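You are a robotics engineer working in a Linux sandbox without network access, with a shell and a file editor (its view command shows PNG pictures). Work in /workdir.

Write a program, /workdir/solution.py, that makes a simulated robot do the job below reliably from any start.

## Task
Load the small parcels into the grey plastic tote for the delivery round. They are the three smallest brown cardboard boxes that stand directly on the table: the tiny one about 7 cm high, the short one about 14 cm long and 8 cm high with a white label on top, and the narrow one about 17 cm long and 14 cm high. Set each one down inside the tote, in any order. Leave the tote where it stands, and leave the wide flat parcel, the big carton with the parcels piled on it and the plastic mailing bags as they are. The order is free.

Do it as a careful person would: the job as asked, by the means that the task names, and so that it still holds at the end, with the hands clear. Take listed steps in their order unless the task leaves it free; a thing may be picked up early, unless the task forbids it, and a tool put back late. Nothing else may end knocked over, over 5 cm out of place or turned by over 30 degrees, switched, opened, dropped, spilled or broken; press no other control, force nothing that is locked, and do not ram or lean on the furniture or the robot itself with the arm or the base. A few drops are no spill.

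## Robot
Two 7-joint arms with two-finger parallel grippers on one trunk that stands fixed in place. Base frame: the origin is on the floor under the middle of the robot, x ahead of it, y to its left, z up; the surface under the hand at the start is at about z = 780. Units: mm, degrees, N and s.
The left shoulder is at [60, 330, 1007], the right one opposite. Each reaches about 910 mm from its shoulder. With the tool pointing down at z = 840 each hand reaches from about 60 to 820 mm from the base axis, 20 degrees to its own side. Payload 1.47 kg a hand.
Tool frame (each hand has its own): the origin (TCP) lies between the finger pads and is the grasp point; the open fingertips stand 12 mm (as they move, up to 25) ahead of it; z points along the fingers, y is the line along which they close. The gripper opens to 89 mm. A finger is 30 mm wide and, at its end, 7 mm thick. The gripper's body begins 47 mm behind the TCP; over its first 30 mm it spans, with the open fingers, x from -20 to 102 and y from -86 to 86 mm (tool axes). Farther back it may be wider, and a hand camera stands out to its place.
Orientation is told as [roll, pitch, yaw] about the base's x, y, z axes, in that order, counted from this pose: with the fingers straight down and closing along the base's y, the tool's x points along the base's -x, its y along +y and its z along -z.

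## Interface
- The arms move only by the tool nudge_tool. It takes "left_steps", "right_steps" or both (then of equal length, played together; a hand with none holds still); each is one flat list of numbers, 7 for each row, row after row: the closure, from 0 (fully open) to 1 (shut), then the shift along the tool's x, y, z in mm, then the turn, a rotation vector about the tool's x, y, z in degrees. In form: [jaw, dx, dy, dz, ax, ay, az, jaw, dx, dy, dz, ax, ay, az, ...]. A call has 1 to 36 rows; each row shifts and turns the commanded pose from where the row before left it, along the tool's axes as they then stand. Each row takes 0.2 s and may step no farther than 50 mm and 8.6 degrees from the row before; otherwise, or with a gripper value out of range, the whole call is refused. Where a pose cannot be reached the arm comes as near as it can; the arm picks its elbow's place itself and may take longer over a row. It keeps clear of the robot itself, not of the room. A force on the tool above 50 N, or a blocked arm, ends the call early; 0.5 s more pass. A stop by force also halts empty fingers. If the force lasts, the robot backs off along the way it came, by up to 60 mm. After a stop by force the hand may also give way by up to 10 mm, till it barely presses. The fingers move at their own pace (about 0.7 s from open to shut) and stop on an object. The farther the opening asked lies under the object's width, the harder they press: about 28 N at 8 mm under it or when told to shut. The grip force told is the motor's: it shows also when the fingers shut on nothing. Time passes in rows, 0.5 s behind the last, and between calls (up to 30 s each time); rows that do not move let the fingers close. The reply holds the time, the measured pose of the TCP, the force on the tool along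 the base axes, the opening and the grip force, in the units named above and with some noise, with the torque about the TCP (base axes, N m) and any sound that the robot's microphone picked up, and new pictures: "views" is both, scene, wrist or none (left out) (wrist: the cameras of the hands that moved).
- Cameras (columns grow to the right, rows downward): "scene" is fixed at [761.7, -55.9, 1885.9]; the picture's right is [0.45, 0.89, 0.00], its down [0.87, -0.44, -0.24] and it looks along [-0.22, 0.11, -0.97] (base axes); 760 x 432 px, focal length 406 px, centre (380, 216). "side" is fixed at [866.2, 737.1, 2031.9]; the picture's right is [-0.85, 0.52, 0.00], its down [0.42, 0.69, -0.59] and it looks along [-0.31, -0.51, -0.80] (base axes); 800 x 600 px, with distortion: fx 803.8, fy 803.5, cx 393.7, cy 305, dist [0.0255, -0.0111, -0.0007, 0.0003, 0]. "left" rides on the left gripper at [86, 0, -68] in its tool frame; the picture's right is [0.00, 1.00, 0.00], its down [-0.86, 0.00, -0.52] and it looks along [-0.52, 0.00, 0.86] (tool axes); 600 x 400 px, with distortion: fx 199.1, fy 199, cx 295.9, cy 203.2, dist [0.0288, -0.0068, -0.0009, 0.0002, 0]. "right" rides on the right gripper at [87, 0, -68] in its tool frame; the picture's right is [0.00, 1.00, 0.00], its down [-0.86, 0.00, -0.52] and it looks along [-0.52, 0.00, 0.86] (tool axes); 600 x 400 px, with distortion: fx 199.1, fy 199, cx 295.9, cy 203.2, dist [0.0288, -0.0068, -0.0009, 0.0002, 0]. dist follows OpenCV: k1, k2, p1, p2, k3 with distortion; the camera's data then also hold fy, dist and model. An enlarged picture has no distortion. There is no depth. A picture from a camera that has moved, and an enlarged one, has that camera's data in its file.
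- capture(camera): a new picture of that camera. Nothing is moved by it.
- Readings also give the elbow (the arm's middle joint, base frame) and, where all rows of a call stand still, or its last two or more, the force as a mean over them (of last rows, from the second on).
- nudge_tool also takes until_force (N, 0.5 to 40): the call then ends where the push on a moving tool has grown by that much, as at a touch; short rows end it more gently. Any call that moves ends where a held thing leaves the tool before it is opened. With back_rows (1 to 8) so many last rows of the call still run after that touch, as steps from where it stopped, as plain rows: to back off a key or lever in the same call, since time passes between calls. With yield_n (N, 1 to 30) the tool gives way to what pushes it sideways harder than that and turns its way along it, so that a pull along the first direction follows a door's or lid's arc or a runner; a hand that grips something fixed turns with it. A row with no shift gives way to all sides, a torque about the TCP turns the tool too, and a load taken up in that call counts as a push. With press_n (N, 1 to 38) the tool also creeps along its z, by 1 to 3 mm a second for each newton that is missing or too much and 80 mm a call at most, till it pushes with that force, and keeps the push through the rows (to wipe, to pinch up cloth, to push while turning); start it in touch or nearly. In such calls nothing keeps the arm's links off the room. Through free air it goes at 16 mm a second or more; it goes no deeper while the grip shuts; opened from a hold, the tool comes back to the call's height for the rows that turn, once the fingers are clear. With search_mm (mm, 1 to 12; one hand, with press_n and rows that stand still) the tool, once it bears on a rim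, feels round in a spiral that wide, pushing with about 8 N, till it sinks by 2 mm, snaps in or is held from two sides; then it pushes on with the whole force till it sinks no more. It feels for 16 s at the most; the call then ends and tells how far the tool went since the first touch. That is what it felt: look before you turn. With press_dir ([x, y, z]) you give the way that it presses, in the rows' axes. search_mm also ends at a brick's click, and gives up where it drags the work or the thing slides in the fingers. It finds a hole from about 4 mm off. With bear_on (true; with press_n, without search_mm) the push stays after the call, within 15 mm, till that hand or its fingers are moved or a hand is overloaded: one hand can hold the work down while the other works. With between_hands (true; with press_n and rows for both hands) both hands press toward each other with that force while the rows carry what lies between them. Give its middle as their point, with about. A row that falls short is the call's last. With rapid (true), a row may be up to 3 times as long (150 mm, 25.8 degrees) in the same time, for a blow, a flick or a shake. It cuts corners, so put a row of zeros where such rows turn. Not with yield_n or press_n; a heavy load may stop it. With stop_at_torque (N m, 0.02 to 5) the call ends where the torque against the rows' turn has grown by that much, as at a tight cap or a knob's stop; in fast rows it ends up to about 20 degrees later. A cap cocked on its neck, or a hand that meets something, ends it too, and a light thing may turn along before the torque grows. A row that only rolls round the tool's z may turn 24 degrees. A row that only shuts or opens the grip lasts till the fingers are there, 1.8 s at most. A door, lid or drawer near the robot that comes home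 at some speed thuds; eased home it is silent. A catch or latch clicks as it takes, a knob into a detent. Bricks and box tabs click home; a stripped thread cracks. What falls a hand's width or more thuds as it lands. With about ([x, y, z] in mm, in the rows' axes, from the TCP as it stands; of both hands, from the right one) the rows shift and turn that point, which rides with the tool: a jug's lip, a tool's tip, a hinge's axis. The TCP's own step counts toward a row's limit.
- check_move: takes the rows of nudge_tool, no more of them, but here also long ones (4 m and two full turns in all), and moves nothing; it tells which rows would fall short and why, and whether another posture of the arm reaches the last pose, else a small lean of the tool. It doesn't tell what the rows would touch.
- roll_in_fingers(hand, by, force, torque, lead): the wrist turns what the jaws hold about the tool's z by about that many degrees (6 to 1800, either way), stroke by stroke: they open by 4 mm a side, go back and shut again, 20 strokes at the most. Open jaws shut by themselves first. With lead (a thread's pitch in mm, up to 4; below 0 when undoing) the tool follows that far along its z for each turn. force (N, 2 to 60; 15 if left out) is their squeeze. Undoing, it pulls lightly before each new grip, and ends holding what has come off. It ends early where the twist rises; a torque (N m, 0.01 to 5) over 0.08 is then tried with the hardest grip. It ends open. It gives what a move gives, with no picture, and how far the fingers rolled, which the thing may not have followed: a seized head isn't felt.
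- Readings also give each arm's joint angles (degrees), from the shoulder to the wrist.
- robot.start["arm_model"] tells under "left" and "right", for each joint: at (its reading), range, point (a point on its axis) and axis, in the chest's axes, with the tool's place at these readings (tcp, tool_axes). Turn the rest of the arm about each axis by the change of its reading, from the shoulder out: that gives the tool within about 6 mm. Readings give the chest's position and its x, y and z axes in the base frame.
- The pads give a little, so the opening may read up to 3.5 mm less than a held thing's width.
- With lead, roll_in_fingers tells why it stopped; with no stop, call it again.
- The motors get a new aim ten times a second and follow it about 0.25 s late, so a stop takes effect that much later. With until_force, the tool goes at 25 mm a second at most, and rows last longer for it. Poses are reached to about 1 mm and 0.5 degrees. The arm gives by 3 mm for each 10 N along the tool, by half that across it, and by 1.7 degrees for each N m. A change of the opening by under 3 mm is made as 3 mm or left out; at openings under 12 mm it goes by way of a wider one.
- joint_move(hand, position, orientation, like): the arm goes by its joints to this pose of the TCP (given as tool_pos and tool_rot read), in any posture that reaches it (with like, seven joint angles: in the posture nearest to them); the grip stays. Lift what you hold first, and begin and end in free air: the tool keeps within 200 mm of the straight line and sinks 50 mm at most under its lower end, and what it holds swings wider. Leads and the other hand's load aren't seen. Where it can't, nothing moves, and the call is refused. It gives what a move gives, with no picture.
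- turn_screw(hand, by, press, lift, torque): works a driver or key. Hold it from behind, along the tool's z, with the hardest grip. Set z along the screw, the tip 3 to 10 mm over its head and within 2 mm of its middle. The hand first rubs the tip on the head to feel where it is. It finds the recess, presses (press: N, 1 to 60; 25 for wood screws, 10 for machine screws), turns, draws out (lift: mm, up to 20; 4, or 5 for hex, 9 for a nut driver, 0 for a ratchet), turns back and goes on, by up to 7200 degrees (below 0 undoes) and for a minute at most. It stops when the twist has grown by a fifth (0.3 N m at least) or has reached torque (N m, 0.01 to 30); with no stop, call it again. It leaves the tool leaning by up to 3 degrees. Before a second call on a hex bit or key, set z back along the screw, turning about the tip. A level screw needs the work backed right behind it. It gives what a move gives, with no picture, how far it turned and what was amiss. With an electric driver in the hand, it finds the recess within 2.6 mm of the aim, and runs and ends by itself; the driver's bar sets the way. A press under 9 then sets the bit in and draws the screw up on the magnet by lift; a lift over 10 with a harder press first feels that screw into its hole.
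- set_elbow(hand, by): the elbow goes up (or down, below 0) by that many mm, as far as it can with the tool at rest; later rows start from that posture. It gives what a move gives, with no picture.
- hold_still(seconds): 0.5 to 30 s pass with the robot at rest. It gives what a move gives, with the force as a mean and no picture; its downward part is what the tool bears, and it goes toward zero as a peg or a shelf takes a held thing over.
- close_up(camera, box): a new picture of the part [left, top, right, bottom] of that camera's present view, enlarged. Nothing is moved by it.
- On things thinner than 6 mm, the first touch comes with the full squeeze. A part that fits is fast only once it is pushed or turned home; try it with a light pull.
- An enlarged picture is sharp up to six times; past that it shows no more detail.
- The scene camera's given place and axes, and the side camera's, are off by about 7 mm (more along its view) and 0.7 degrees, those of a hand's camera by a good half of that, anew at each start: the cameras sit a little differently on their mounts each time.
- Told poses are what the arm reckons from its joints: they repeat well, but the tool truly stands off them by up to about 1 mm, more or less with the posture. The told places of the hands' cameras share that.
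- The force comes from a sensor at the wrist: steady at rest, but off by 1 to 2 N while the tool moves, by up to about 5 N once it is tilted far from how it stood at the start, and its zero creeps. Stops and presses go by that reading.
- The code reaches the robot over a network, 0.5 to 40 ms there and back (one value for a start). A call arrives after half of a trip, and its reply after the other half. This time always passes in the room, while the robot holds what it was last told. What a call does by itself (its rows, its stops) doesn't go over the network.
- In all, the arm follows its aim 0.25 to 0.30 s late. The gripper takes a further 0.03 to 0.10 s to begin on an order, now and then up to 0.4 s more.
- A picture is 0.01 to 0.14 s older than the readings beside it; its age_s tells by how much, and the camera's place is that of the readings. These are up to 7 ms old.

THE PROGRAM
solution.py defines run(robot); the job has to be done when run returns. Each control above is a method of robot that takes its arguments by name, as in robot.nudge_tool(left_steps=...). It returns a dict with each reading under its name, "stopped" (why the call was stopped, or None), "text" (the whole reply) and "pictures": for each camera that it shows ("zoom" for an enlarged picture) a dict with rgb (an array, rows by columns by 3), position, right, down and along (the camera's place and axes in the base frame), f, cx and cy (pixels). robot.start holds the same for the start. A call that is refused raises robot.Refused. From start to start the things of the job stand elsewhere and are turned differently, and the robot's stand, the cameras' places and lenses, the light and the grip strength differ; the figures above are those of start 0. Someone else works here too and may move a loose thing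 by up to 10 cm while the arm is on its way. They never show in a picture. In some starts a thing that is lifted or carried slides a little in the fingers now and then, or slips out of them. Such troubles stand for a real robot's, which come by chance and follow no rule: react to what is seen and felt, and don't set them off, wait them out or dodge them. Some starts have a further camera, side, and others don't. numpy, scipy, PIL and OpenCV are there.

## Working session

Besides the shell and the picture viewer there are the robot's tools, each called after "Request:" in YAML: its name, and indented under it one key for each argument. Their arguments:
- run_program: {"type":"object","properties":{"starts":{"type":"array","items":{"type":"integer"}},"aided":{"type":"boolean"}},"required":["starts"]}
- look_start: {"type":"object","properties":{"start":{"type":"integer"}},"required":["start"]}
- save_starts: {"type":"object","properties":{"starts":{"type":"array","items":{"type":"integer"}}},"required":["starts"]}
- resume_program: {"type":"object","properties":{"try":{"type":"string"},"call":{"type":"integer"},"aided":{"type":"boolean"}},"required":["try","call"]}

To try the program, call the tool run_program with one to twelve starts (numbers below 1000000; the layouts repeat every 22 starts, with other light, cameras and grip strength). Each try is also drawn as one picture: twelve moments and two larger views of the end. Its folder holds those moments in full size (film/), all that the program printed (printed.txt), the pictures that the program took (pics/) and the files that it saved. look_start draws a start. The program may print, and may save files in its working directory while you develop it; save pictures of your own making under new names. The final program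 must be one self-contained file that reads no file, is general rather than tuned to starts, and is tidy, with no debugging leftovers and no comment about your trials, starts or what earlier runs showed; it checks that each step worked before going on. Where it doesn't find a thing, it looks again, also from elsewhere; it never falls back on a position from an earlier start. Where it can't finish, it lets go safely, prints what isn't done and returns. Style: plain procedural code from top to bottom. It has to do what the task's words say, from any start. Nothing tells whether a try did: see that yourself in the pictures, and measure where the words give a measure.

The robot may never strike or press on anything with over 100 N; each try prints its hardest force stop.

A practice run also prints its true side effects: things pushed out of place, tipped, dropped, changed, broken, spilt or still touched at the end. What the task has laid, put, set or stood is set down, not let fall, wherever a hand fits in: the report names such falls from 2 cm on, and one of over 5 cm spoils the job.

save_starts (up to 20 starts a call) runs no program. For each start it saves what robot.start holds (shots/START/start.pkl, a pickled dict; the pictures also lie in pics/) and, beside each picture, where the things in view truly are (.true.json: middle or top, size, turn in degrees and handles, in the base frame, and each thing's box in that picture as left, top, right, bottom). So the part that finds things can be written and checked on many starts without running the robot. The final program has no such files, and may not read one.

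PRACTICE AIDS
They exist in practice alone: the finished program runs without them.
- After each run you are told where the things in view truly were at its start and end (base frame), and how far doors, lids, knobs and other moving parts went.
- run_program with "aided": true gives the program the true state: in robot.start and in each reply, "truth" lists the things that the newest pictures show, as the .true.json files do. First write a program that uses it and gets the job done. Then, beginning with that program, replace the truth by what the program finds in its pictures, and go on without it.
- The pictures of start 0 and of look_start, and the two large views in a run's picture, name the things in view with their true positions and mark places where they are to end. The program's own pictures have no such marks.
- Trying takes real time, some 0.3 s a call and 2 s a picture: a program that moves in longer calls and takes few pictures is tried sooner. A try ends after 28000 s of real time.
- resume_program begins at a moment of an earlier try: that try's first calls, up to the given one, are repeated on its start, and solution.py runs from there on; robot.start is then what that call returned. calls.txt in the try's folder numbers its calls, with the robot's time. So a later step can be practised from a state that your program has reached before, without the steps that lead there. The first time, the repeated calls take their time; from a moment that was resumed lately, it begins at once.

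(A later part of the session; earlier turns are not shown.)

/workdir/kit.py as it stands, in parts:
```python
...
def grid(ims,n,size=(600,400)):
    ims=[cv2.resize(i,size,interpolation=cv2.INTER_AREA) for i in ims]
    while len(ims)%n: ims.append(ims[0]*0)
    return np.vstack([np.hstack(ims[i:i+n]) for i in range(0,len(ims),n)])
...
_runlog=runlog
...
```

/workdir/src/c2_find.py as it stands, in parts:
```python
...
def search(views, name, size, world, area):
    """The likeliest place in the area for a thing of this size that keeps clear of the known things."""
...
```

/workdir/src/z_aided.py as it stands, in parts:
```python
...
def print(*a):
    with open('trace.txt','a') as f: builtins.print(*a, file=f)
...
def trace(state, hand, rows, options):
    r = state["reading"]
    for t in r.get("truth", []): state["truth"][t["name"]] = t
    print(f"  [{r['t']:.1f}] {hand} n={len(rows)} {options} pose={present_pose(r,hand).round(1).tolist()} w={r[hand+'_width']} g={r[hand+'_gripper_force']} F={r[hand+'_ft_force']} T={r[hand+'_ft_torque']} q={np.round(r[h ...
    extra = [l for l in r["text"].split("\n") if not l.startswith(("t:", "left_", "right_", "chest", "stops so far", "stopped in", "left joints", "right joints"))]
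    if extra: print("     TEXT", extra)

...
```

```bash
cd /workdir && python - <<'E'
import glob,re,ast
for d in sorted(glob.glob('runs/01[34]_start*')):
    L=open(d+'/trace.txt').read().split('\n'); last=None
    for i,l in enumerate(L):
        if l.startswith('BEST_MOVE'): name=l.split()[1]
        if l.startswith('INJECT (') or 'left the tool' in l:
            sv=next((x for x in L[i:] if x.startswith('SURVEY')),None)
            m=re.search(r"'%s': (\[[^]]*\])"%name,sv) if sv else None
            fin=re.search(r"'%s': (\[[^]]*\])"%name,[x for x in L if x.startswith('SURVEY')][-1])
            p=re.search(r'(?:pose=|\) )(\[[^]]*\])',l).group(1)
            print(d[5:],name,'INJ ' if l[0]=='I' else 'slip',[round(v) for v in ast.literal_eval(p)[:3]],'->',m and m.group(1),'final',fin and fin.group(1)[:16])
E
grep -A14 "^SQUEEZE" runs/014_start59/trace.txt | sed -E 's/ q=\[[^]]*\]//; s/ T=\[[^]]*\]//' | cut -c1-200 | sed -n 46,95p
```

```text
013_start51 short slip [685, 2, 1003] -> [700, 2, 780, 97, 142, 83, 85] final [382, -164, 784,
013_start51 tiny slip [812, -173, 956] -> [813, -175, 780, 70, 100, 66, 68] final [345, -319, 784,
013_start51 tiny INJ  [425, -316, 1099] -> [320, -243, 784, -1, 100, 66, 68] final [345, -319, 784,
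013_start51 narrow slip [514, 79, 1032] -> [511, 77, 780, 141, 168, 80, 139] final [443, -310, 784,
013_start51 narrow slip [511, 76, 1080] -> [519, 86, 780, 140, 168, 80, 139] final [443, -310, 784,
013_start52 narrow INJ  [572, -49, 1157] -> [717, -61, 780, 67, 168, 139, 80] final [416, -136, 784,
013_start54 tiny INJ  [718, -176, 1085] -> [715, -171, 780, 38, 100, 66, 68] final [320, -235, 784,
013_start55 tiny INJ  [324, -177, 1084] -> [308, -212, 784, -13, 100, 66, 68] final [314, -149, 784,
013_start55 short slip [723, 9, 1108] -> [730, 13, 780, 23, 142, 85, 83] final [380, -309, 784,
013_start55 short INJ  [611, -52, 1106] -> [697, -12, 780, 21, 142, 85, 83] final [380, -309, 784,
013_start55 narrow slip [504, 118, 1069] -> [517, 113, 780, 48, 168, 80, 139] final [424, -155, 784,
013_start56 narrow INJ  [662, -50, 1157] -> [704, 12, 780, 152, 168, 80, 139] final [438, -197, 784,
013_start57 narrow INJ  [818, 210, 1164] -> [859, 209, 780, -9, 168, 80, 139] final [439, -157, 784,
013_start58 tiny INJ  [602, -224, 1095] -> [661, -212, 780, 79, 100, 66, 68] final [406, -189, 784,
014_start59 tiny INJ  [355, -165, 1084] -> [437, -148, 784, 170, 100, 66, 68] final [438, -243, 784,
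014_start59 tiny slip [454, -151, 951] -> [442, -149, 784, 169, 100, 66, 68] final [438, -243, 784,
014_start59 short INJ  [592, -102, 1104] -> [624, -69, 780, 7, 142, 83, 85] final [362, -335, 784,
014_start60 tiny INJ  [596, -223, 1095] -> [679, -204, 780, 98, 100, 66, 68] final [322, -72, 784, 
014_start60 tiny slip [680, -208, 967] -> [696, -203, 780, 97, 100, 66, 68] final [322, -72, 784, 
014_start60 tiny slip [697, -206, 1084] -> [622, -213, 780, 96, 100, 66, 68] final [322, -72, 784, 
014_start63 tiny slip [811, -226, 990] -> [803, -233, 780, 74, 100, 66, 68] final [301, -219, 784,
014_start63 tiny slip [584, -233, 1096] -> [625, -237, 780, 80, 100, 66, 68] final [301, -219, 784,
014_start63 tiny INJ  [584, -233, 1096] -> [625, -237, 780, 80, 100, 66, 68] final [301, -219, 784,
014_start63 short INJ  [359, -355, 1102] -> [398, -312, 784, 27, 142, 85, 83] final [366, -342, 784,
014_start64 narrow INJ  [602, -29, 1158] -> [629, -14, 780, 70, 168, 80, 139] final [369, -187, 784,
014_start65 tiny INJ  [552, -131, 1083] -> [673, -143, 780, 84, 68, 66, 100] final [296, -218, 784,
014_start66 tiny INJ  [476, -300, 1094] -> [413, -302, 784, 27, 100, 66, 68] final [437, -142, 784,
014_start66 short INJ  [413, -333, 1101] -> [428, -273, 784, 101, 142, 85, 83] final [415, -335, 784,
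014_start66 narrow INJ  [611, -46, 1157] -> [693, 42, 780, 41, 168, 139, 80] final [705, -21, 780, 
014_start67 tiny slip [650, -121, 1037] -> [651, -121, 780, 192, 100, 66, 68] final [339, -141, 784,
014_start68 tiny INJ  [610, -223, 1094] -> [677, -197, 780, 75, 100, 66, 68] final [498, -412, 784,
014_start68 narrow INJ  [480, -303, 1162] -> [397, -292, 784, 175, 139, 80, 168] final [424, -306, 784,
014_start69 tiny slip [812, -123, 984] -> [798, -142, 780, 74, 100, 66, 68] final [347, -96, 784, 
014_start69 tiny INJ  [546, -137, 1096] -> [597, -111, 780, 21, 100, 66, 68] final [347, -96, 784, 
014_start69 short INJ  [350, -281, 1105] -> [343, -298, 784, -2, 142, 85, 83] final [338, -337, 784,
014_start69 narrow INJ  [388, -207, 1157] -> [310, -219, 784, 0, 168, 139, 80] final [310, -215, 784,
014_start70 tiny slip [776, -130, 1086] -> [779, -123, 780, 45, 100, 66, 68] final [339, -164, 784,
014_start70 tiny slip [735, -126, 1091] -> [776, -120, 780, 48, 100, 66, 68] final [339, -164, 784,
014_start70 tiny INJ  [735, -126, 1091] -> [776, -120, 780, 48, 100, 66, 68] final [339, -164, 784,
014_start70 narrow INJ  [329, -248, 1157] -> [335, -263, 784, 184, 168, 80, 139] final [389, -259, 784,
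014_start71 tiny slip [812, -122, 1008] -> [815, -155, 780, 74, 100, 66, 68] final [422, -80, 784, 
014_start71 tiny slip [811, -151, 959] -> [828, -122, 780, 78, 100, 66, 68] final [422, -80, 784, 
014_start71 tiny slip [678, -24, 981] -> [683, -20, 780, 78, 100, 66, 68] final [422, -80, 784, 
014_start71 tiny slip [679, -24, 1013] -> [689, -27, 780, 76, 100, 66, 68] final [422, -80, 784, 
014_start71 tiny INJ  [360, -93, 1086] -> [401, -81, 784, 89, 100, 66, 68] final [422, -80, 784, 
  #89 [296.5] left n=9 {} pose=[431.3, -247.7, 1120.3, 0.3, 18.2] w=77.5 g=0.1 F=[0.3, -0.2, -0.1] stop=
  #90 pic 27 left
--
SQUEEZE True 0.0s
  #103 [332.6] right n=12 {} pose=[697.6, -10.3, 1104.2, 19.0, 17.3] w=81.3 g=15.8 F=[0.0, 0.4, -1.2] stop=
  #104 [334.2] right n=5 {} pose=[591.6, -102.0, 1103.5, 18.8, 5.2] w=88.7 g=0.1 F=[-0.2, 0.0, 0.0] stop=
     TEXT ['heard: thud']
INJECT (np.float64(83.0), np.float64(85.0), np.float64(142.0)) [591.6, -102.0, 1103.5, 18.8, 5.2]
DELIVER None 0.0s
  #105 [335.4] right n=3 {} pose=[592.2, -101.8, 1103.9, 18.8, 5.2] w=88.7 g=0.1 F=[0.1, 0.4, 0.0] stop=
LOAD False 0.7s
  #106 [339.3] right n=17 {} pose=[329.5, -599.6, 1201.9, -44.8, 0.2] w=88.7 g=0.0 F=[-0.1, 0.0, 0.1] stop=
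  #107 [340.7] left n=3 {} pose=[329.9, 499.8, 1197.6, 30.1, -0.3] w=88.4 g=0.1 F=[0.4, -0.5, -0.1] stop=
  #108 [343.7] left n=12 {} pose=[558.7, 169.2, 1199.7, -25.1, 35.0] w=88.4 g=0.0 F=[0.5, -0.4, 0.1] stop=
  #109 pic 30 left
  #110 [345.7] left n=7 {} pose=[469.6, 60.0, 1200.0, -55.0, 25.0] w=88.4 g=0.1 F=[0.4, -0.1, -0.2] stop=
  #111 pic 31 left
  #112 [349.4] left n=15 {} pose=[331.2, 500.1, 1199.1, 29.9, 0.0] w=88.4 g=0.1 F=[0.2, -0.4, -0.3] stop=
--
SQUEEZE True 0.0s
  #130 [414.5] right n=12 {} pose=[636.5, -66.7, 1101.5, 7.2, 2.0] w=81.3 g=14.9 F=[-0.1, 0.3, -1.1] stop=
  #131 [418.1] right n=15 {} pose=[378.6, -332.0, 1102.4, -0.1, 0.3] w=81.3 g=15.7 F=[-0.2, 0.2, -0.7] stop=
  #132 pic 38 right
  #133 pic 39 scene
SEARCH tote 2v [399.9, -246.6, 780.0, 92.6, 400.0, 300.0, 180.0] 0.79 0.7s
TOTE_HAS_MOVED True 0.9s
BEST_MOVE short right [0.0, 0.0, -12.8] [355.8, -332.7, 784.0, 362.6, 142.0, 83.0, 85.0] 8.3 10.4 0.2s
  #134 [420.6] right n=4 {} pose=[378.8, -332.0, 1103.1, -0.1, 0.3] w=81.3 g=15.1 F=[-0.1, 0.0, -1.1] stop=
  #135 [422.0] right n=4 {} pose=[368.6, -332.1, 1102.9, 2.6, -0.2] w=81.3 g=15.2 F=[0.1, 0.3, -1.2] stop=
  #136 pic 40 right
  #137 pic 41 scene
SEARCH tote 2v [400.6, -246.4, 780.0, 92.8, 400.0, 300.0, 180.0] 0.79 0.8s
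TOTE_HAS_MOVED False 1.0s
  #138 [433.0] right n=14 {'until_force': 6} pose=[368.8, -332.8, 883.1, 2.6, 0.2] w=81.3 g=15.1 F=[0.0, 0.2, -1.2] stop=
--
SQUEEZE True 0.0s
  #154 [466.0] left n=12 {} pose=[598.2, 188.7, 1157.2, 6.4, 0.1] w=79.9 g=16.2 F=[0.4, -0.8, -4.4] stop=
  #155 [470.4] left n=19 {} pose=[361.0, -164.4, 1156.4, 2.8, -0.1] w=79.9 g=16.4 F=[0.5, -0.8, -4.6] stop=
  #156 pic 45 left
  #157 pic 46 scene
SEARCH tote 2v [401.1, -246.6, 780.0, 92.0, 400.0, 300.0, 180.0] 0.72 0.8s
TOTE_HAS_MOVED False 1.0s
  #158 [481.4] left n=14 {'until_force': 6} pose=[360.3, -164.8, 937.1, 2.3, 0.2] w=79.9 g=16.4 F=[0.3, -0.4, -4.6] stop=
  #159 [486.0] left n=26 {'until_force': 5} pose=[360.7, -165.0, 894.2, 2.8, 0.2] w=79.9 g=16.3 F=[1.0, -0.5, -2.7] stop=row 21 (left hand): the force on the tool changed by as muc
SET_DOWN True 0.0s
DELIVER [360.2, -164.3, 784.0, 182.6, 168.0, 80.0, 139.0] 1.0s
  #160 [487.4] left n=3 {} pose=[360.6, -164.9, 894.1, 2.8, 0.2] w=88.7 g=0.1 F=[0.6, -0.3, 0.1] stop=
  #161 [489.4] left n=7 {} pose=[360.2, -164.6, 944.0, 2.8, -0.2] w=88.7 g=0.1 F=[0.7, -0.5, 0.1] stop=
  #162 [491.4] left n=7 {} pose=[360.0, -164.8, 1119.5, 2.8, 0.1] w=88.7 g=0.1 F=[0.5, -0.4, 0.2] stop=
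  #163 pic 47 left
```

```bash
cd /workdir && for s in 59 69; do grep "^SURVEY" runs/014_start$s/trace.txt | cut -c1-52 | tr '\n' ' '; echo; grep -A18 "^TOTE_HAS_MOVED True" runs/014_start$s/trace.txt | grep -v " pic " | sed -E 's/ q=\[[^]]*\]//' | cut -c1-220; done; python - <<'E'
from kit import *
import kit
ims=[]
for s,idx in ((59,(37,38,40,42)),(69,None)):
    L=kit._runlog(f'runs/014_start{s}')
    if idx is None:
        import re
        t=open(f'runs/014_start{s}/trace.txt').read(); k=int(re.findall(r'pic (\d+) scene',t[:t.index('TOTE_HAS_MOVED True')])[-1]); idx=(k-2,k-1,k+1,k+3)
    ims+=[L[i-1]['pic']['rgb'][:,:,::-1] for i in idx]
cv2.imwrite('v.png',grid(ims,4,(480,320)))
E
```

```text
SURVEY {'tote': [415, -248, 780, 90, 400, 300, 180], SURVEY {'tote': [415, -248, 780, 90, 400, 300, 180], SURVEY {'tote': [415, -248, 780, 90, 400, 300, 180], SURVEY {'tote': [415, -248, 780, 90, 400, 300, 180], SURVEY {'tote': [401, -246, 780, 93, 400, 300, 180], 
TOTE_HAS_MOVED True 0.9s
BEST_MOVE short right [0.0, 0.0, -12.8] [355.8, -332.7, 784.0, 362.6, 142.0, 83.0, 85.0] 8.3 10.4 0.2s
  #134 [420.6] right n=4 {} pose=[378.8, -332.0, 1103.1, -0.1, 0.3] w=81.3 g=15.1 F=[-0.1, 0.0, -1.1] T=[0.0, -0.02, 0.01] stop=
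  #135 [422.0] right n=4 {} pose=[368.6, -332.1, 1102.9, 2.6, -0.2] w=81.3 g=15.2 F=[0.1, 0.3, -1.2] T=[-0.04, 0.01, 0.01] stop=
SEARCH tote 2v [400.6, -246.4, 780.0, 92.8, 400.0, 300.0, 180.0] 0.79 0.8s
TOTE_HAS_MOVED False 1.0s
  #138 [433.0] right n=14 {'until_force': 6} pose=[368.8, -332.8, 883.1, 2.6, 0.2] w=81.3 g=15.1 F=[0.0, 0.2, -1.2] T=[-0.03, 0.0, 0.01] stop=
  #139 [435.0] right n=26 {'until_force': 5} pose=[369.3, -332.9, 871.6, 2.6, 0.0] w=81.3 g=15.1 F=[0.1, 0.4, -1.0] T=[-0.06, 0.02, 0.01] stop=row 7 (right hand): the force on the tool changed by as muc
SET_DOWN True 0.0s
DELIVER [355.8, -332.7, 784.0, 362.6, 142.0, 83.0, 85.0] 2.1s
  #140 [436.4] right n=3 {} pose=[369.2, -332.9, 871.6, 2.6, 0.0] w=88.7 g=0.1 F=[0.2, 0.5, 0.4] T=[-0.07, 0.04, 0.01] stop=
  #141 [438.3] right n=7 {} pose=[368.7, -332.6, 921.6, 2.6, 0.0] w=88.7 g=0.1 F=[-0.4, 0.1, 0.3] T=[-0.02, -0.04, 0.0] stop=
  #142 [440.5] right n=8 {} pose=[369.5, -332.3, 1119.9, 2.6, 0.0] w=88.7 g=0.0 F=[-0.1, 0.3, 0.0] T=[-0.05, -0.01, 0.01] stop=
TRACK short [366.0, -333.4, 784.0, 362.0, 142.0, 83.0, 85.0] 0.97 0.2s
LOAD True 3.3s
BEST_MOVE narrow left [180.0, 0.0, 0.0] [360.2, -164.3, 784.0, 182.6, 168.0, 80.0, 139.0] 2.1 2.1 0.2s
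SURVEY {'tote': [401, -198, 780, 90, 400, 300, 180], SURVEY {'tote': [401, -198, 780, 90, 400, 300, 180], SURVEY {'tote': [400, -199, 780, 90, 400, 300, 180], SURVEY {'tote': [401, -198, 780, 90, 400, 300, 180], SURVEY {'tote': [388, -195, 780, 92, 400, 300, 180], SURVEY {'tote': [389, -195, 780, 92, 400, 300, 180], SURVEY {'tote': [389, -195, 780, 92, 400, 300, 180], SURVEY {'tote': [388, -195, 780, 92, 400, 300, 180], SURVEY {'tote': [388, -195, 780, 92, 400, 300, 180], SURVEY {'tote': [388, -195, 780, 92, 400, 300, 180], SURVEY {'tote': [388, -195, 780, 92, 400, 300, 180], SURVEY {'tote': [389, -195, 780, 92, 400, 300, 180], 
TOTE_HAS_MOVED True 0.9s
BEST_MOVE tiny right [0.0, 0.0, -27.0] [312.4, -137.0, 784.0, 362.6, 100.0, 66.0, 68.0] 1.6 64.8 1.1s
  #110 [332.4] right n=4 {} pose=[356.3, -150.6, 1085.6, -0.2, -0.2] w=68.1 g=15.0 F=[0.2, 0.0, -1.1] T=[-0.01, 0.0, 0.01] stop=
  #111 [333.8] right n=4 {} pose=[338.9, -135.4, 1086.6, 2.5, 0.1] w=68.1 g=15.3 F=[0.1, 0.1, -1.0] T=[-0.03, -0.01, 0.0] stop=
SEARCH tote 2v [387.8, -194.9, 780.0, 92.5, 400.0, 300.0, 180.0] 0.73 0.7s
TOTE_HAS_MOVED False 0.9s
  #114 [344.1] right n=15 {'until_force': 6} pose=[339.7, -135.7, 874.7, 2.7, 0.1] w=68.1 g=15.5 F=[0.1, 0.1, -0.9] T=[-0.03, -0.02, 0.01] stop=row 12 (right hand): the force on the tool changed by as mu
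SET_DOWN True 0.0s
DELIVER [312.4, -137.0, 784.0, 362.6, 100.0, 66.0, 68.0] 3.0s
  #115 [345.4] right n=3 {} pose=[339.7, -135.6, 874.7, 2.7, 0.1] w=77.5 g=0.0 F=[-0.1, -0.1, -0.1] T=[-0.01, -0.03, 0.01] stop=
  #116 [347.4] right n=7 {} pose=[340.0, -135.0, 925.2, 2.8, 0.1] w=77.5 g=0.1 F=[0.0, 0.0, -0.2] T=[-0.02, -0.01, 0.01] stop=
  #117 [349.6] right n=8 {} pose=[339.3, -135.6, 1120.1, 2.5, 0.0] w=77.5 g=0.0 F=[0.1, 0.2, -0.2] T=[-0.04, -0.01, 0.0] stop=
TRACK tiny [323.7, -137.5, 784.0, 365.1, 100.0, 66.0, 68.0] 0.35 0.1s
LOAD False 3.9s
  #119 [353.1] right n=14 {} pose=[331.0, -600.2, 1198.8, -44.9, -0.1] w=77.5 g=0.0 F=[0.1, 0.0, 0.0] T=[-0.02, 0.0, 0.01] stop=
  #120 [356.1] left n=12 {} pose=[560.2, 170.0, 1200.4, -25.0, 35.0] w=88.9 g=0.1 F=[0.1, 0.5, -1.2] T=[-0.12, -0.06, -0.02] stop=
```

View /workdir/v.png

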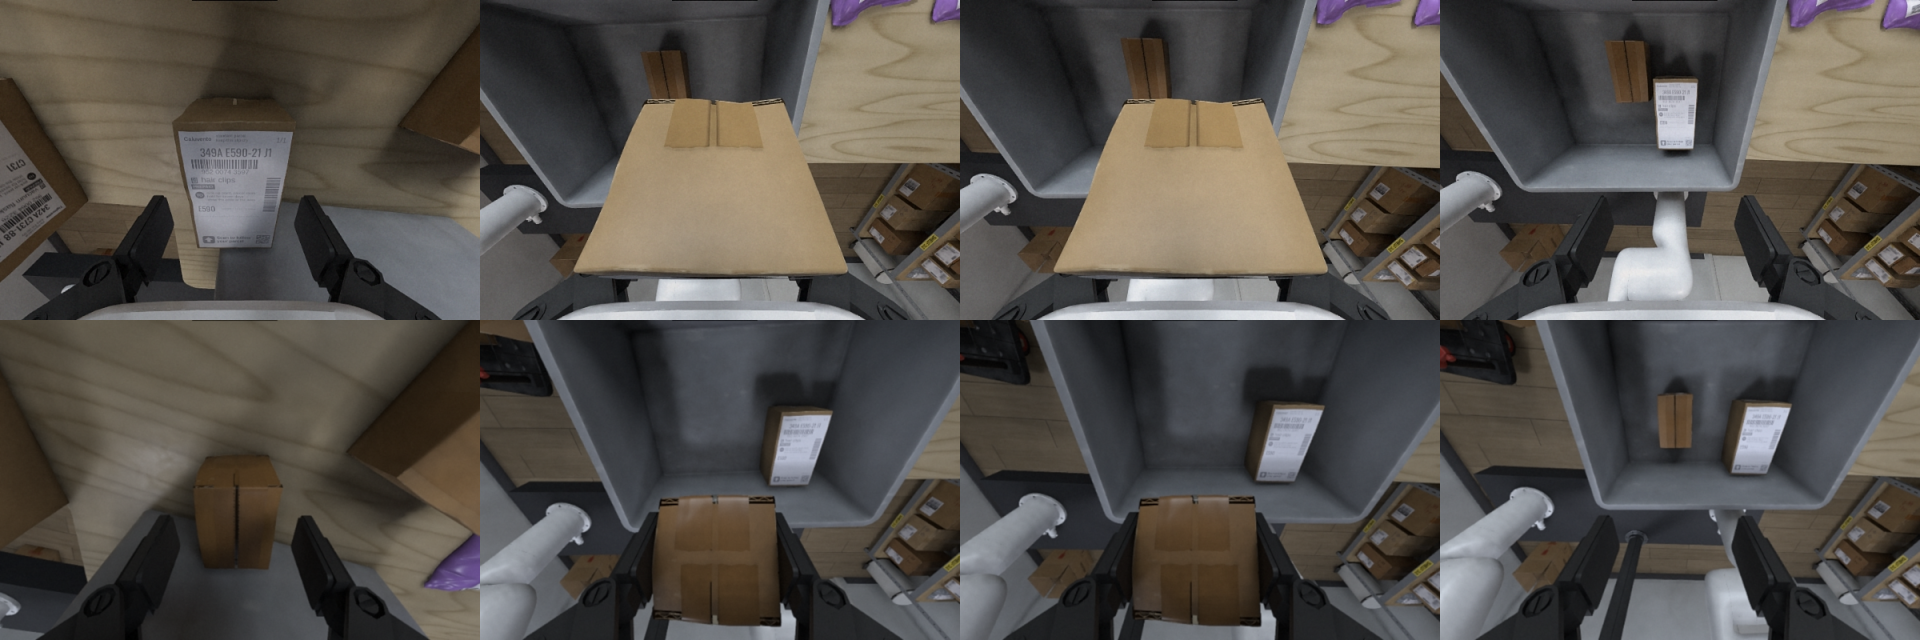

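```bash
cd /workdir && cat build.sh exp.sh ev.sh && wc -l src/*
```

```text
# usage: build.sh [dev]
cd /workdir; cat src/[a-h]*_*.py > solution.py; [ "$1" = dev ] && cat src/y_dev.py >> solution.py; python -c "import solution" && wc -l solution.py
# usage: exp.sh file : dev build whose run() is replaced by the experiment
cd /workdir; cat src/[a-h]*_*.py $1 src/y_dev.py > solution.py; python -c "import solution" && wc -l solution.py
#!/bin/bash
# usage: ev.sh runprefix : short event list per start
for d in $(ls -d /workdir/runs/$1_start* | sort -V); do echo -n "== ${d##*/}"; awk '
/^BEST_MOVE/{printf "\n  %s %s t%s s%s c%s/%s",$2,$3,$5,$6,$(NF-2),$(NF-1)}
/^  #.*pose=/{last=$0}
/left the tool/{match($0,/pose=[^]]*/); printf " SLIP@%s", substr($0,RSTART+6,RLENGTH-6)}
/passed its limit/{printf " FORCE"} /blocked/{printf " BLOCKED"} /TEXT/{printf " %s",$0}
/^SQUEEZE/{match(last,/w=[0-9.]* g=[0-9.]*/); printf " %s %s", substr(last,RSTART,RLENGTH), $2=="True"?"":"NOGRIP"}
/^STRADDLE False/{printf " NOSTRADDLE"} /^AIM_AT None/{printf " NOAIM"} /^TOTE_HAS_MOVED True/{printf " TOTEMOVED"}
/until_force.: 6.*force on the tool ch/{printf " touch"}
/^SET_DOWN False/{printf " NOSETDOWN"} /^LOAD/{printf " %s",$2}
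/^(DRAG|FREE|INJECT)/{printf "\n  %s",$0} /^STAND_UP/{printf "\n  STAND_UP"}
/^SEARCH/{if($(NF-1)>0.45&&$(NF-1)<0.58&&$3!="1v"&&$3!="2v") printf " (%s %s)",$2,$(NF-1)}
/^SURVEY/{n=gsub(/narrow|short|tiny/,"&"); printf "\n  survey %d",n}' $d/trace.txt | tr -s ' '; echo; done
   43 src/a_head.py
  138 src/b_geom.py
  133 src/c1_see.py
  149 src/c2_find.py
  176 src/d_plan.py
  105 src/e_move.py
  120 src/f_look.py
  129 src/g_work.py
  104 src/h_job.py
   42 src/y_dev.py
   91 src/z_aided.py
 1230 total
```

```bash
cd /workdir && cat src/a_head* src/b_geom* src/d_plan*
```

```text
import collections
import contextlib
import itertools

import cv2
import numpy as np
from scipy.spatial.transform import Rotation

TABLE_Z = 780.0
TOTE_FLOOR = 4.0
TOTE_SIZE = (400.0, 300.0, 180.0)
TOTE_INSIDE = (365.0, 265.0)
TOTE_RIM = 12.5
PARCELS = {"tiny": (100.0, 68.0, 66.0), "short": (142.0, 83.0, 85.0), "narrow": (168.0, 80.0, 139.0)}
LABEL_SIZE = (130.0, 75.0)
FLAT_SIZE = (206.0, 146.0, 62.0)
CARTON_SIZE = (329.0, 240.0, 233.0)
PILE_HEIGHT = 500.0
TABLE_AREA = ((200.0, 1150.0), (-650.0, 450.0))
TABLE_MIDDLE = (690.0, -20.0)

EDGE_CONTRAST = 0.03
OVERLAP = 6.0
FOUND, FAINT = 0.5, 0.4

FULL_OPENING = 88.7
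SHUT_TIP, FINGER_WIDTH = 25.0, 30.0
SHOULDER = {"left": np.array([60.0, 330.0, 1007.0]), "right": np.array([60.0, -330.0, 1007.0])}
WRIST_BACK, WRIST_OFFSET, WRIST_REACH = 247.0, 76.0, 638.0
TRAVEL_Z = 1120.0
TURN_RADIUS = 600.0
PARK = {"left": (330.0, 500.0, 1200.0, 30.0, 0.0), "right": (330.0, -600.0, 1200.0, -45.0, 0.0)}
PARK_JOINTS = {"left": [-10, -26, -15, 101, -7, 104, 6], "right": [5, -18, -38, 91, -11, 103, 11]}
LOOKOUTS = {"left": [(560, 170, 1200, -25, 35), (470, 60, 1200, -55, 25)],
            "right": [(560, 60, 1200, 0, 35), (600, -320, 1200, 15, 40), (420, -250, 1200, 0, 25)]}
FURTHER_LOOKOUTS = [(300, -330, 1170, 30, 25), (560, -450, 1170, -20, 30), (640, -150, 1150, 0, 20), (450, -60, 1150, 60, 25)]

GRIP_DEPTH = 31.0
GRIP_FORCE = 9.0
PRESS_FORCE = 12.0
RIM_CLEARANCE = 85.0
TOO_TIGHT = 300.0
ROUNDS = 24


# ---------------------------------------------------------------- geometry
# A box is [x, y, bottom z, yaw, length, width, height]; its length lies along the yaw.
# A pose is [x, y, z, heading, tilt]: the heading is where the hand's camera side faces, and the
# tilt swings the fingertips toward that heading about the line along which the jaws close.

def wrap(angle, period=360.0):
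    return (angle + period / 2) % period - period / 2


def turn_xy(xy, yaw):
    c, s = np.cos(np.radians(yaw)), np.sin(np.radians(yaw))
    return np.stack([c * xy[..., 0] - s * xy[..., 1], s * xy[..., 0] + c * xy[..., 1]], -1)


def box_points(box, unit):
    """Base-frame points from coordinates that run -1..1 along and across the box and 0..1 up it."""
    box = np.asarray(box, float)[..., None, :]
    xy = box[..., :2] + turn_xy(unit[:, :2] * box[..., 4:6] / 2, box[..., 3])
    return np.concatenate([xy, box[..., 2:3] + unit[:, 2:] * box[..., 6:]], -1)


def outline_distance(points, box, size):
    """Signed horizontal distance from points to a rectangle of this size set at the box."""
    d = np.abs(turn_xy(points[..., :2] - box[..., None, :2], -box[..., None, 3])) - np.asarray(size) / 2
    return np.linalg.norm(np.maximum(d, 0), axis=-1) + np.minimum(d.max(-1), 0)


def column_gap(balls, sideways, top):
    """Least gap between balls (x, y, z, radius) and an upright solid with a level top."""
    up = balls[..., 2] - top
    gap = np.hypot(np.maximum(sideways, 0), np.maximum(up, 0)) + np.minimum(np.maximum(sideways, up), 0)
    return (gap - balls[..., 3]).min(-1)


def box_gap(balls, box):
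    sideways = outline_distance(balls, box, box[..., None, 4:6])
    return column_gap(balls, sideways, box[..., None, 2] + box[..., None, 6])


def tote_gap(balls, tote):
    sideways = np.maximum(outline_distance(balls, tote, tote[4:6]), -outline_distance(balls, tote, TOTE_INSIDE))
    return column_gap(balls, sideways, tote[2] + tote[6])


def others(world, *names):
    return {name: box for name, box in world.items() if name not in names}


def bulk(name, box):
    """The room that a thing takes up: the carton counts with its bulging sides and its pile."""
    return np.array([*box[:4], *(box[4:6] + 4), PILE_HEIGHT]) if name == "carton" else box


def fixed_gap(world, balls):
    """Least gap between balls and any of these things."""
    gaps = [tote_gap(balls, box) if name == "tote" else box_gap(balls, bulk(name, box)) for name, box in world.items()]
    return np.min(gaps + [np.full(balls.shape[:-2], np.inf)], axis=0)


def in_tote(box, tote):
    return outline_distance(box[None, :3], tote, TOTE_INSIDE)[0] < 0


def is_loaded(world, name):
    return name in world and in_tote(world[name], world["tote"])


def aligned(box, like):
    """The box with its yaw told the same way round as another's."""
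    period = 90 if box[4] - box[5] < 5 else 180
    return np.array([*box[:3], like[3] + wrap(box[3] - like[3], period), *box[4:]])


def displacement(box, before):
    """How far the corner that has moved most has moved."""
    corners = np.array(list(itertools.product((-1, 1), (-1, 1), (0,))))
    return np.linalg.norm(box_points(aligned(box, before), corners) - box_points(before, corners), axis=1).max()


def around(box, radius):
    return [(middle - radius, middle + radius) for middle in box[:2]]


def tool_axes(pose):
    """Rotation matrices whose columns are the tool's x, y and z."""
    h, t = np.radians(pose[..., 3]), np.radians(pose[..., 4])
    x = np.stack([np.cos(h) * np.cos(t), np.sin(h) * np.cos(t), np.sin(t)], -1)
    z = np.stack([np.cos(h) * np.sin(t), np.sin(h) * np.sin(t), -np.cos(t)], -1)
    return np.stack([x, np.cross(z, x), z], -1)


def wrist_place(hand, position, axis):
    """Where the wrist joint lies for a tool along this axis, with its offset turned to the shoulder."""
    back = position - WRIST_BACK * axis
    inward = SHOULDER[hand] - back
    inward -= axis * np.sum(inward * axis, -1, keepdims=True)
    return back + WRIST_OFFSET * inward / np.linalg.norm(inward, axis=-1, keepdims=True)


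def stretch(hand, position, axis):
    """How far the wrist would lie beyond comfortable reach (below 0: within it)."""
    return np.linalg.norm(wrist_place(hand, position, axis) - SHOULDER[hand], axis=-1) - WRIST_REACH


def bearing(hand, pose):
    return np.degrees(np.arctan2(pose[..., 1] - SHOULDER[hand][1], pose[..., 0] - SHOULDER[hand][0]))


def twist(hand, pose):
    """The heading counted from the middle of the last joint's range."""
    return wrap(pose[..., 3] - bearing(hand, pose))


def hand_balls(hand, pose, opening):
    """Balls (x, y, z, radius) that cover the fingers, the palm, the camera, the wrist and the forearm."""
    finger = [(x, y, z, r) for x in (-11, 11) for y, z, r in ((4, 12, 4), (7, -2, 7), (7, -18, 7), (11, -34, 10))]
    finger += [(0, 21, -52, 13), (0, 30, -70, 13), (0, 15, -86, 11)]
    balls = [(x, side * (opening / 2 + y), z, r) for x, y, z, r in finger for side in (-1, 1)]
    balls += [(x, y, z, 17) for x in (-17, 17) for y in (-39, 0, 39) for z in (-66, -95, -125)]
    balls += [(-42, -10, -102, 18), (-42, 10, -102, 18), (86, 0, -68, 19), (66, 0, -92, 9), (48, 0, -112, 9)]
    balls += [(0, 0, z, 50) for z in (-165, -200, -240)]
    balls = np.array(balls, float)
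    axes = tool_axes(pose)
    centres = pose[..., None, :3] + balls[:, :3] @ np.swapaxes(axes, -1, -2)
    wrist = wrist_place(hand, pose[..., :3], axes[..., 2])[..., None, :]
    forearm = wrist + np.array([[0.0], [0.12], [0.25]]) * (SHOULDER[hand] + [0, 0, 200] - wrist)
    centres = np.concatenate([centres, forearm], -2)
    radii = np.broadcast_to(np.append(balls[:, 3], [50] * 3), centres.shape[:-1])
    return np.concatenate([centres, radii[..., None]], -1)


def parcel_balls(box):
    """Points over the foot of a parcel, as balls without radius."""
    ring = [(u, v, 0.1) for u in np.linspace(-1, 1, 7) for v in (-1, 0, 1)]
    points = box_points(box, np.array(ring))
    return np.concatenate([points, np.zeros_like(points[..., :1])], -1)


# ---------------------------------------------------------------- planning

def opening_for(box):
    return min(FULL_OPENING, box[5] + 11)


def grasp_pose(box, grip):
    """The pose for a grip [flip, tilt, setback]; the setback is toward the end that the hand leans over."""
    flip, tilt, setback = grip
    heading = box[..., 3] + flip
    xy = box[..., :2] + turn_xy(np.array([-setback, 0.0]), heading)
    z = box[..., 2] + box[..., 6] - (GRIP_DEPTH - 0.35 * tilt)
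    return np.concatenate([xy, np.stack([z, heading, np.full_like(z, tilt)], -1)], -1)


def crowding(gap):
    """A cost that is small for a roomy gap and steep for a tight one."""
    return np.exp(np.minimum((12 - gap) / 4, 12))


def reach_cost(hand, pose, rise):
    """Cost of a pose that must be held from this far above all the way down."""
    axis = tool_axes(pose)[..., 2]
    over = np.maximum(stretch(hand, pose[..., :3], axis), stretch(hand, pose[..., :3] + [0, 0, rise], axis))
    return crowding(12 - 2 * over) * np.where(over > 8, 1e3, 0.3) + crowding(162 - np.abs(twist(hand, pose)))


def grips_for(world, name, moving):
    """The cheapest grip for each hand and each way round, as (cost, hand, grip)."""
    box = world[name]
    grips = []
    for hand, flip in itertools.product(SHOULDER, (0, 180)):
        choices = [(flip, tilt, share * box[4]) for tilt in range(0, 45, 5) for share in np.linspace(-0.27, 0.27, 7)]
        poses = np.array([grasp_pose(box, grip) for grip in choices])
        balls = hand_balls(hand, poses, opening_for(box))
        cost = crowding(fixed_gap(others(world, *moving), balls)) + reach_cost(hand, poses, 65)
        cost += [tilt / 15 + (setback / 18) ** 2 for _, tilt, setback in choices]
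        crowded = cost + sum(crowding(box_gap(balls, world[other])) for other in moving if other != name)
        grips += [(cost[i], hand, choices[i]) for i in {int(np.argmin(cost)), int(np.argmin(crowded))}]
    least = min(cost for cost, _, _ in grips)
    return [grip for grip in grips if grip[0] < 2 * least + 10]


def moves_for(world, name, moving, grips):
    """Candidate ways of putting one parcel into the tote, with the cost of each on its own."""
    box, tote = world[name], world["tote"]
    cells = np.array(list(itertools.product(range(-132, 133, 12), range(-84, 85, 12), (0, 90, 180, 270))), float)
    spots = np.tile(box, (len(cells), 1))
    spots[:, :2] = tote[:2] + turn_xy(cells[:, :2], tote[3])
    spots[:, 2] = TABLE_Z + TOTE_FLOOR
    spots[:, 3] = tote[3] + cells[:, 2]
    spots = spots[tote_gap(parcel_balls(spots), tote) > 6]
    moves = []
    for grip_cost, hand, grip in grips:
        poses = grasp_pose(spots, grip)
        balls = np.concatenate([hand_balls(hand, poses, opening_for(box)), parcel_balls(spots)], -2)
        costs = grip_cost + crowding(fixed_gap(others(world, *moving), balls)) + reach_cost(hand, poses, 150)
        pick = grasp_pose(box, grip)
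        costs += np.abs(twist(hand, poses) - twist(hand, pick)) / 300
        pick_balls = hand_balls(hand, pick, opening_for(box))
        blocked = {other: crowding(box_gap(pick_balls, world[other])) for other in moving if other != name}
        moves += [{"name": name, "hand": hand, "grip": grip, "spot": spot, "balls": b, "cost": c, "blocked": blocked}
                  for spot, b, c in zip(spots, balls, costs)]
    least = min(move["cost"] for move in moves)
    return [move for move in moves if move["cost"] < 2 * least + 20]


def best_move(world, moving, first=None, grips=None):
    """The first move of the roomiest way to load all of these parcels, and that way's cost."""
    moves = {name: moves_for(world, name, moving, grips if grips and name == first else grips_for(world, name, moving))
             for name in moving}
    spots = {name: np.array([m["spot"] for m in moves[name]]) for name in moving}
    balls = {name: np.array([m["balls"] for m in moves[name]], np.float32) for name in moving}
    random = np.random.default_rng(0)
    best = (np.inf, None)
    for order in itertools.permutations(moving):
        if first not in (None, order[0]):
            continue
        own = [np.array([m["cost"] + sum(m["blocked"][later] for later in order[k + 1:]) for m in moves[name]])
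               for k, name in enumerate(order)]

        def total(chosen):
            cost = sum(own[k][chosen[k]] for k in range(len(order)))
            for i, k in itertools.combinations(range(len(order)), 2):
                cost = cost + crowding(box_gap(balls[order[k]][chosen[k]], spots[order[i]][chosen[i]]))
            return cost

        drawn = np.array([random.integers(len(costs), size=3000) for costs in own])
        for chosen in drawn.T[np.argsort(total(drawn))[:3]].tolist():
            for k in list(range(len(order))) * 2:
                chosen[k] = int(np.argmin(total(chosen[:k] + [np.arange(len(own[k]))] + chosen[k + 1:])))
            best = min(best, (float(total(chosen)), moves[order[0]][chosen[0]]), key=lambda pair: pair[0])
    return best[1], best[0]


def fingertip_poses(points, headings, tilts, edge):
    """For each heading and tilt, the poses that put an edge of the shut fingertips (1: on the camera's side) on the points."""
    poses = np.array([[[*point, heading, tilt] for point in points] for heading in headings for tilt in tilts], float)
    axes = tool_axes(poses)
    poses[..., :3] -= SHUT_TIP * axes[..., 2] + edge * FINGER_WIDTH / 2 * axes[..., 0]
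    return poses


def roomiest(world, hand, paths):
    """The cheapest of these paths for a shut hand, as (cost, path)."""
    costs = (crowding(fixed_gap(world, hand_balls(hand, paths, 0))) + reach_cost(hand, paths, 65)).max(1)
    costs += np.abs(paths[:, 0, 4]) / 30
    return costs.min(), paths[costs.argmin()]


def off_middle(world, box):
    """How far a parcel is from the middle of the tote if it lies in it, else from the open middle of the table."""
    return np.linalg.norm(box[:2] - (world["tote"][:2] if in_tote(box, world["tote"]) else TABLE_MIDDLE))


def keeps_off_the_edge(world, before, after):
    allowed = max(off_middle(world, before) - np.linalg.norm(after[:2] - before[:2]) / 2, 130)
    return in_tote(before, world["tote"]) or off_middle(world, after) < allowed


def best_roll(world, name):
    """The roomiest way to stand a lying parcel up between two fingertips, as (cost, each hand's path)."""
    box, rest = world[name], others(world, name)
    best = (np.inf, None)
    for quarter in range(4):
        yaw, (length, width) = box[3] + 90 * quarter, np.roll(box[4:6], quarter)
        along, across = turn_xy(np.eye(2), yaw)
        standing = np.array([*(box[:2] + along * (length + box[6]) / 2), box[2], yaw + 90, width, box[6], length])
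        if abs(across[1]) < 0.4 or not keeps_off_the_edge(world, box, standing):
            continue
        arc = turn_xy(np.array([25 - length, box[6] / 2]), -np.linspace(0, 90, 16))
        arc = np.column_stack([box[:2] + along * (length / 2 + arc[:, :1]), box[2] + arc[:, 1]])
        cost, paths = crowding(fixed_gap(rest, parcel_balls(standing))), {}
        for hand, side in (("left", np.sign(across[1])), ("right", -np.sign(across[1]))):
            points = arc + np.append(side * across * (width / 2 + 12), 0)
            headings = yaw - 90 * side + np.array([0, -25, 25])
            hand_cost, paths[hand] = roomiest(rest, hand, fingertip_poses(points, headings, (15, 25, 35, 45), 1))
            cost += hand_cost
        best = min(best, (cost, paths), key=lambda way: way[0])
    return best


def is_too_wide(box):
    return box[5] > FULL_OPENING


def access_cost(world, name, moving):
    """How hard it is to take hold of a parcel where it is."""
    if is_too_wide(world[name]):
        return best_roll(world, name)[0]
    return min(cost for cost, _, _ in grips_for(world, name, moving))


def best_drag(world, name):
    """The roomiest way to slide a parcel by its top to where it is easier to take, as (cost, hand, path)."""
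    box, rest = world[name], others(world, name)
    best = (np.inf, None, None)
    for angle, distance in itertools.product(np.arange(0, 360, 22.5), (35, 70, 120, 180)):
        way = turn_xy(np.array([1.0, 0.0]), box[3] + angle)
        boxes = box + np.outer(np.linspace(0, distance, 5), [*way, 0, 0, 0, 0, 0])
        gaps = fixed_gap(rest, parcel_balls(boxes))
        if gaps.min() < min(gaps[0] - 2, 6) or not keeps_off_the_edge(world, box, boxes[-1]):
            continue
        # A tall parcel is pressed behind its middle, or it would topple.
        half = 1 / np.abs(turn_xy(way, -box[3]) / box[4:6] * 2).max()
        points = boxes[:, :3] + [*(-way * np.clip(box[6] / 2 - half, 0, half - 12)), box[6]]
        paths = np.concatenate([fingertip_poses(points, range(0, 360, 30), tilts, edge)
                                for tilts, edge in (([0], 0), ([15, 30], -1), ([-15, -30], 1))])
        after = min(access_cost(world | {name: boxes[-1]}, name, [name]), TOO_TIGHT / 2)
        after += off_middle(world, boxes[-1]) / 30
        for hand in SHOULDER:
            cost, path = roomiest(rest, hand, paths)
            best = min(best, (cost + after, hand, path), key=lambda drag: drag[0])
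    return best
```

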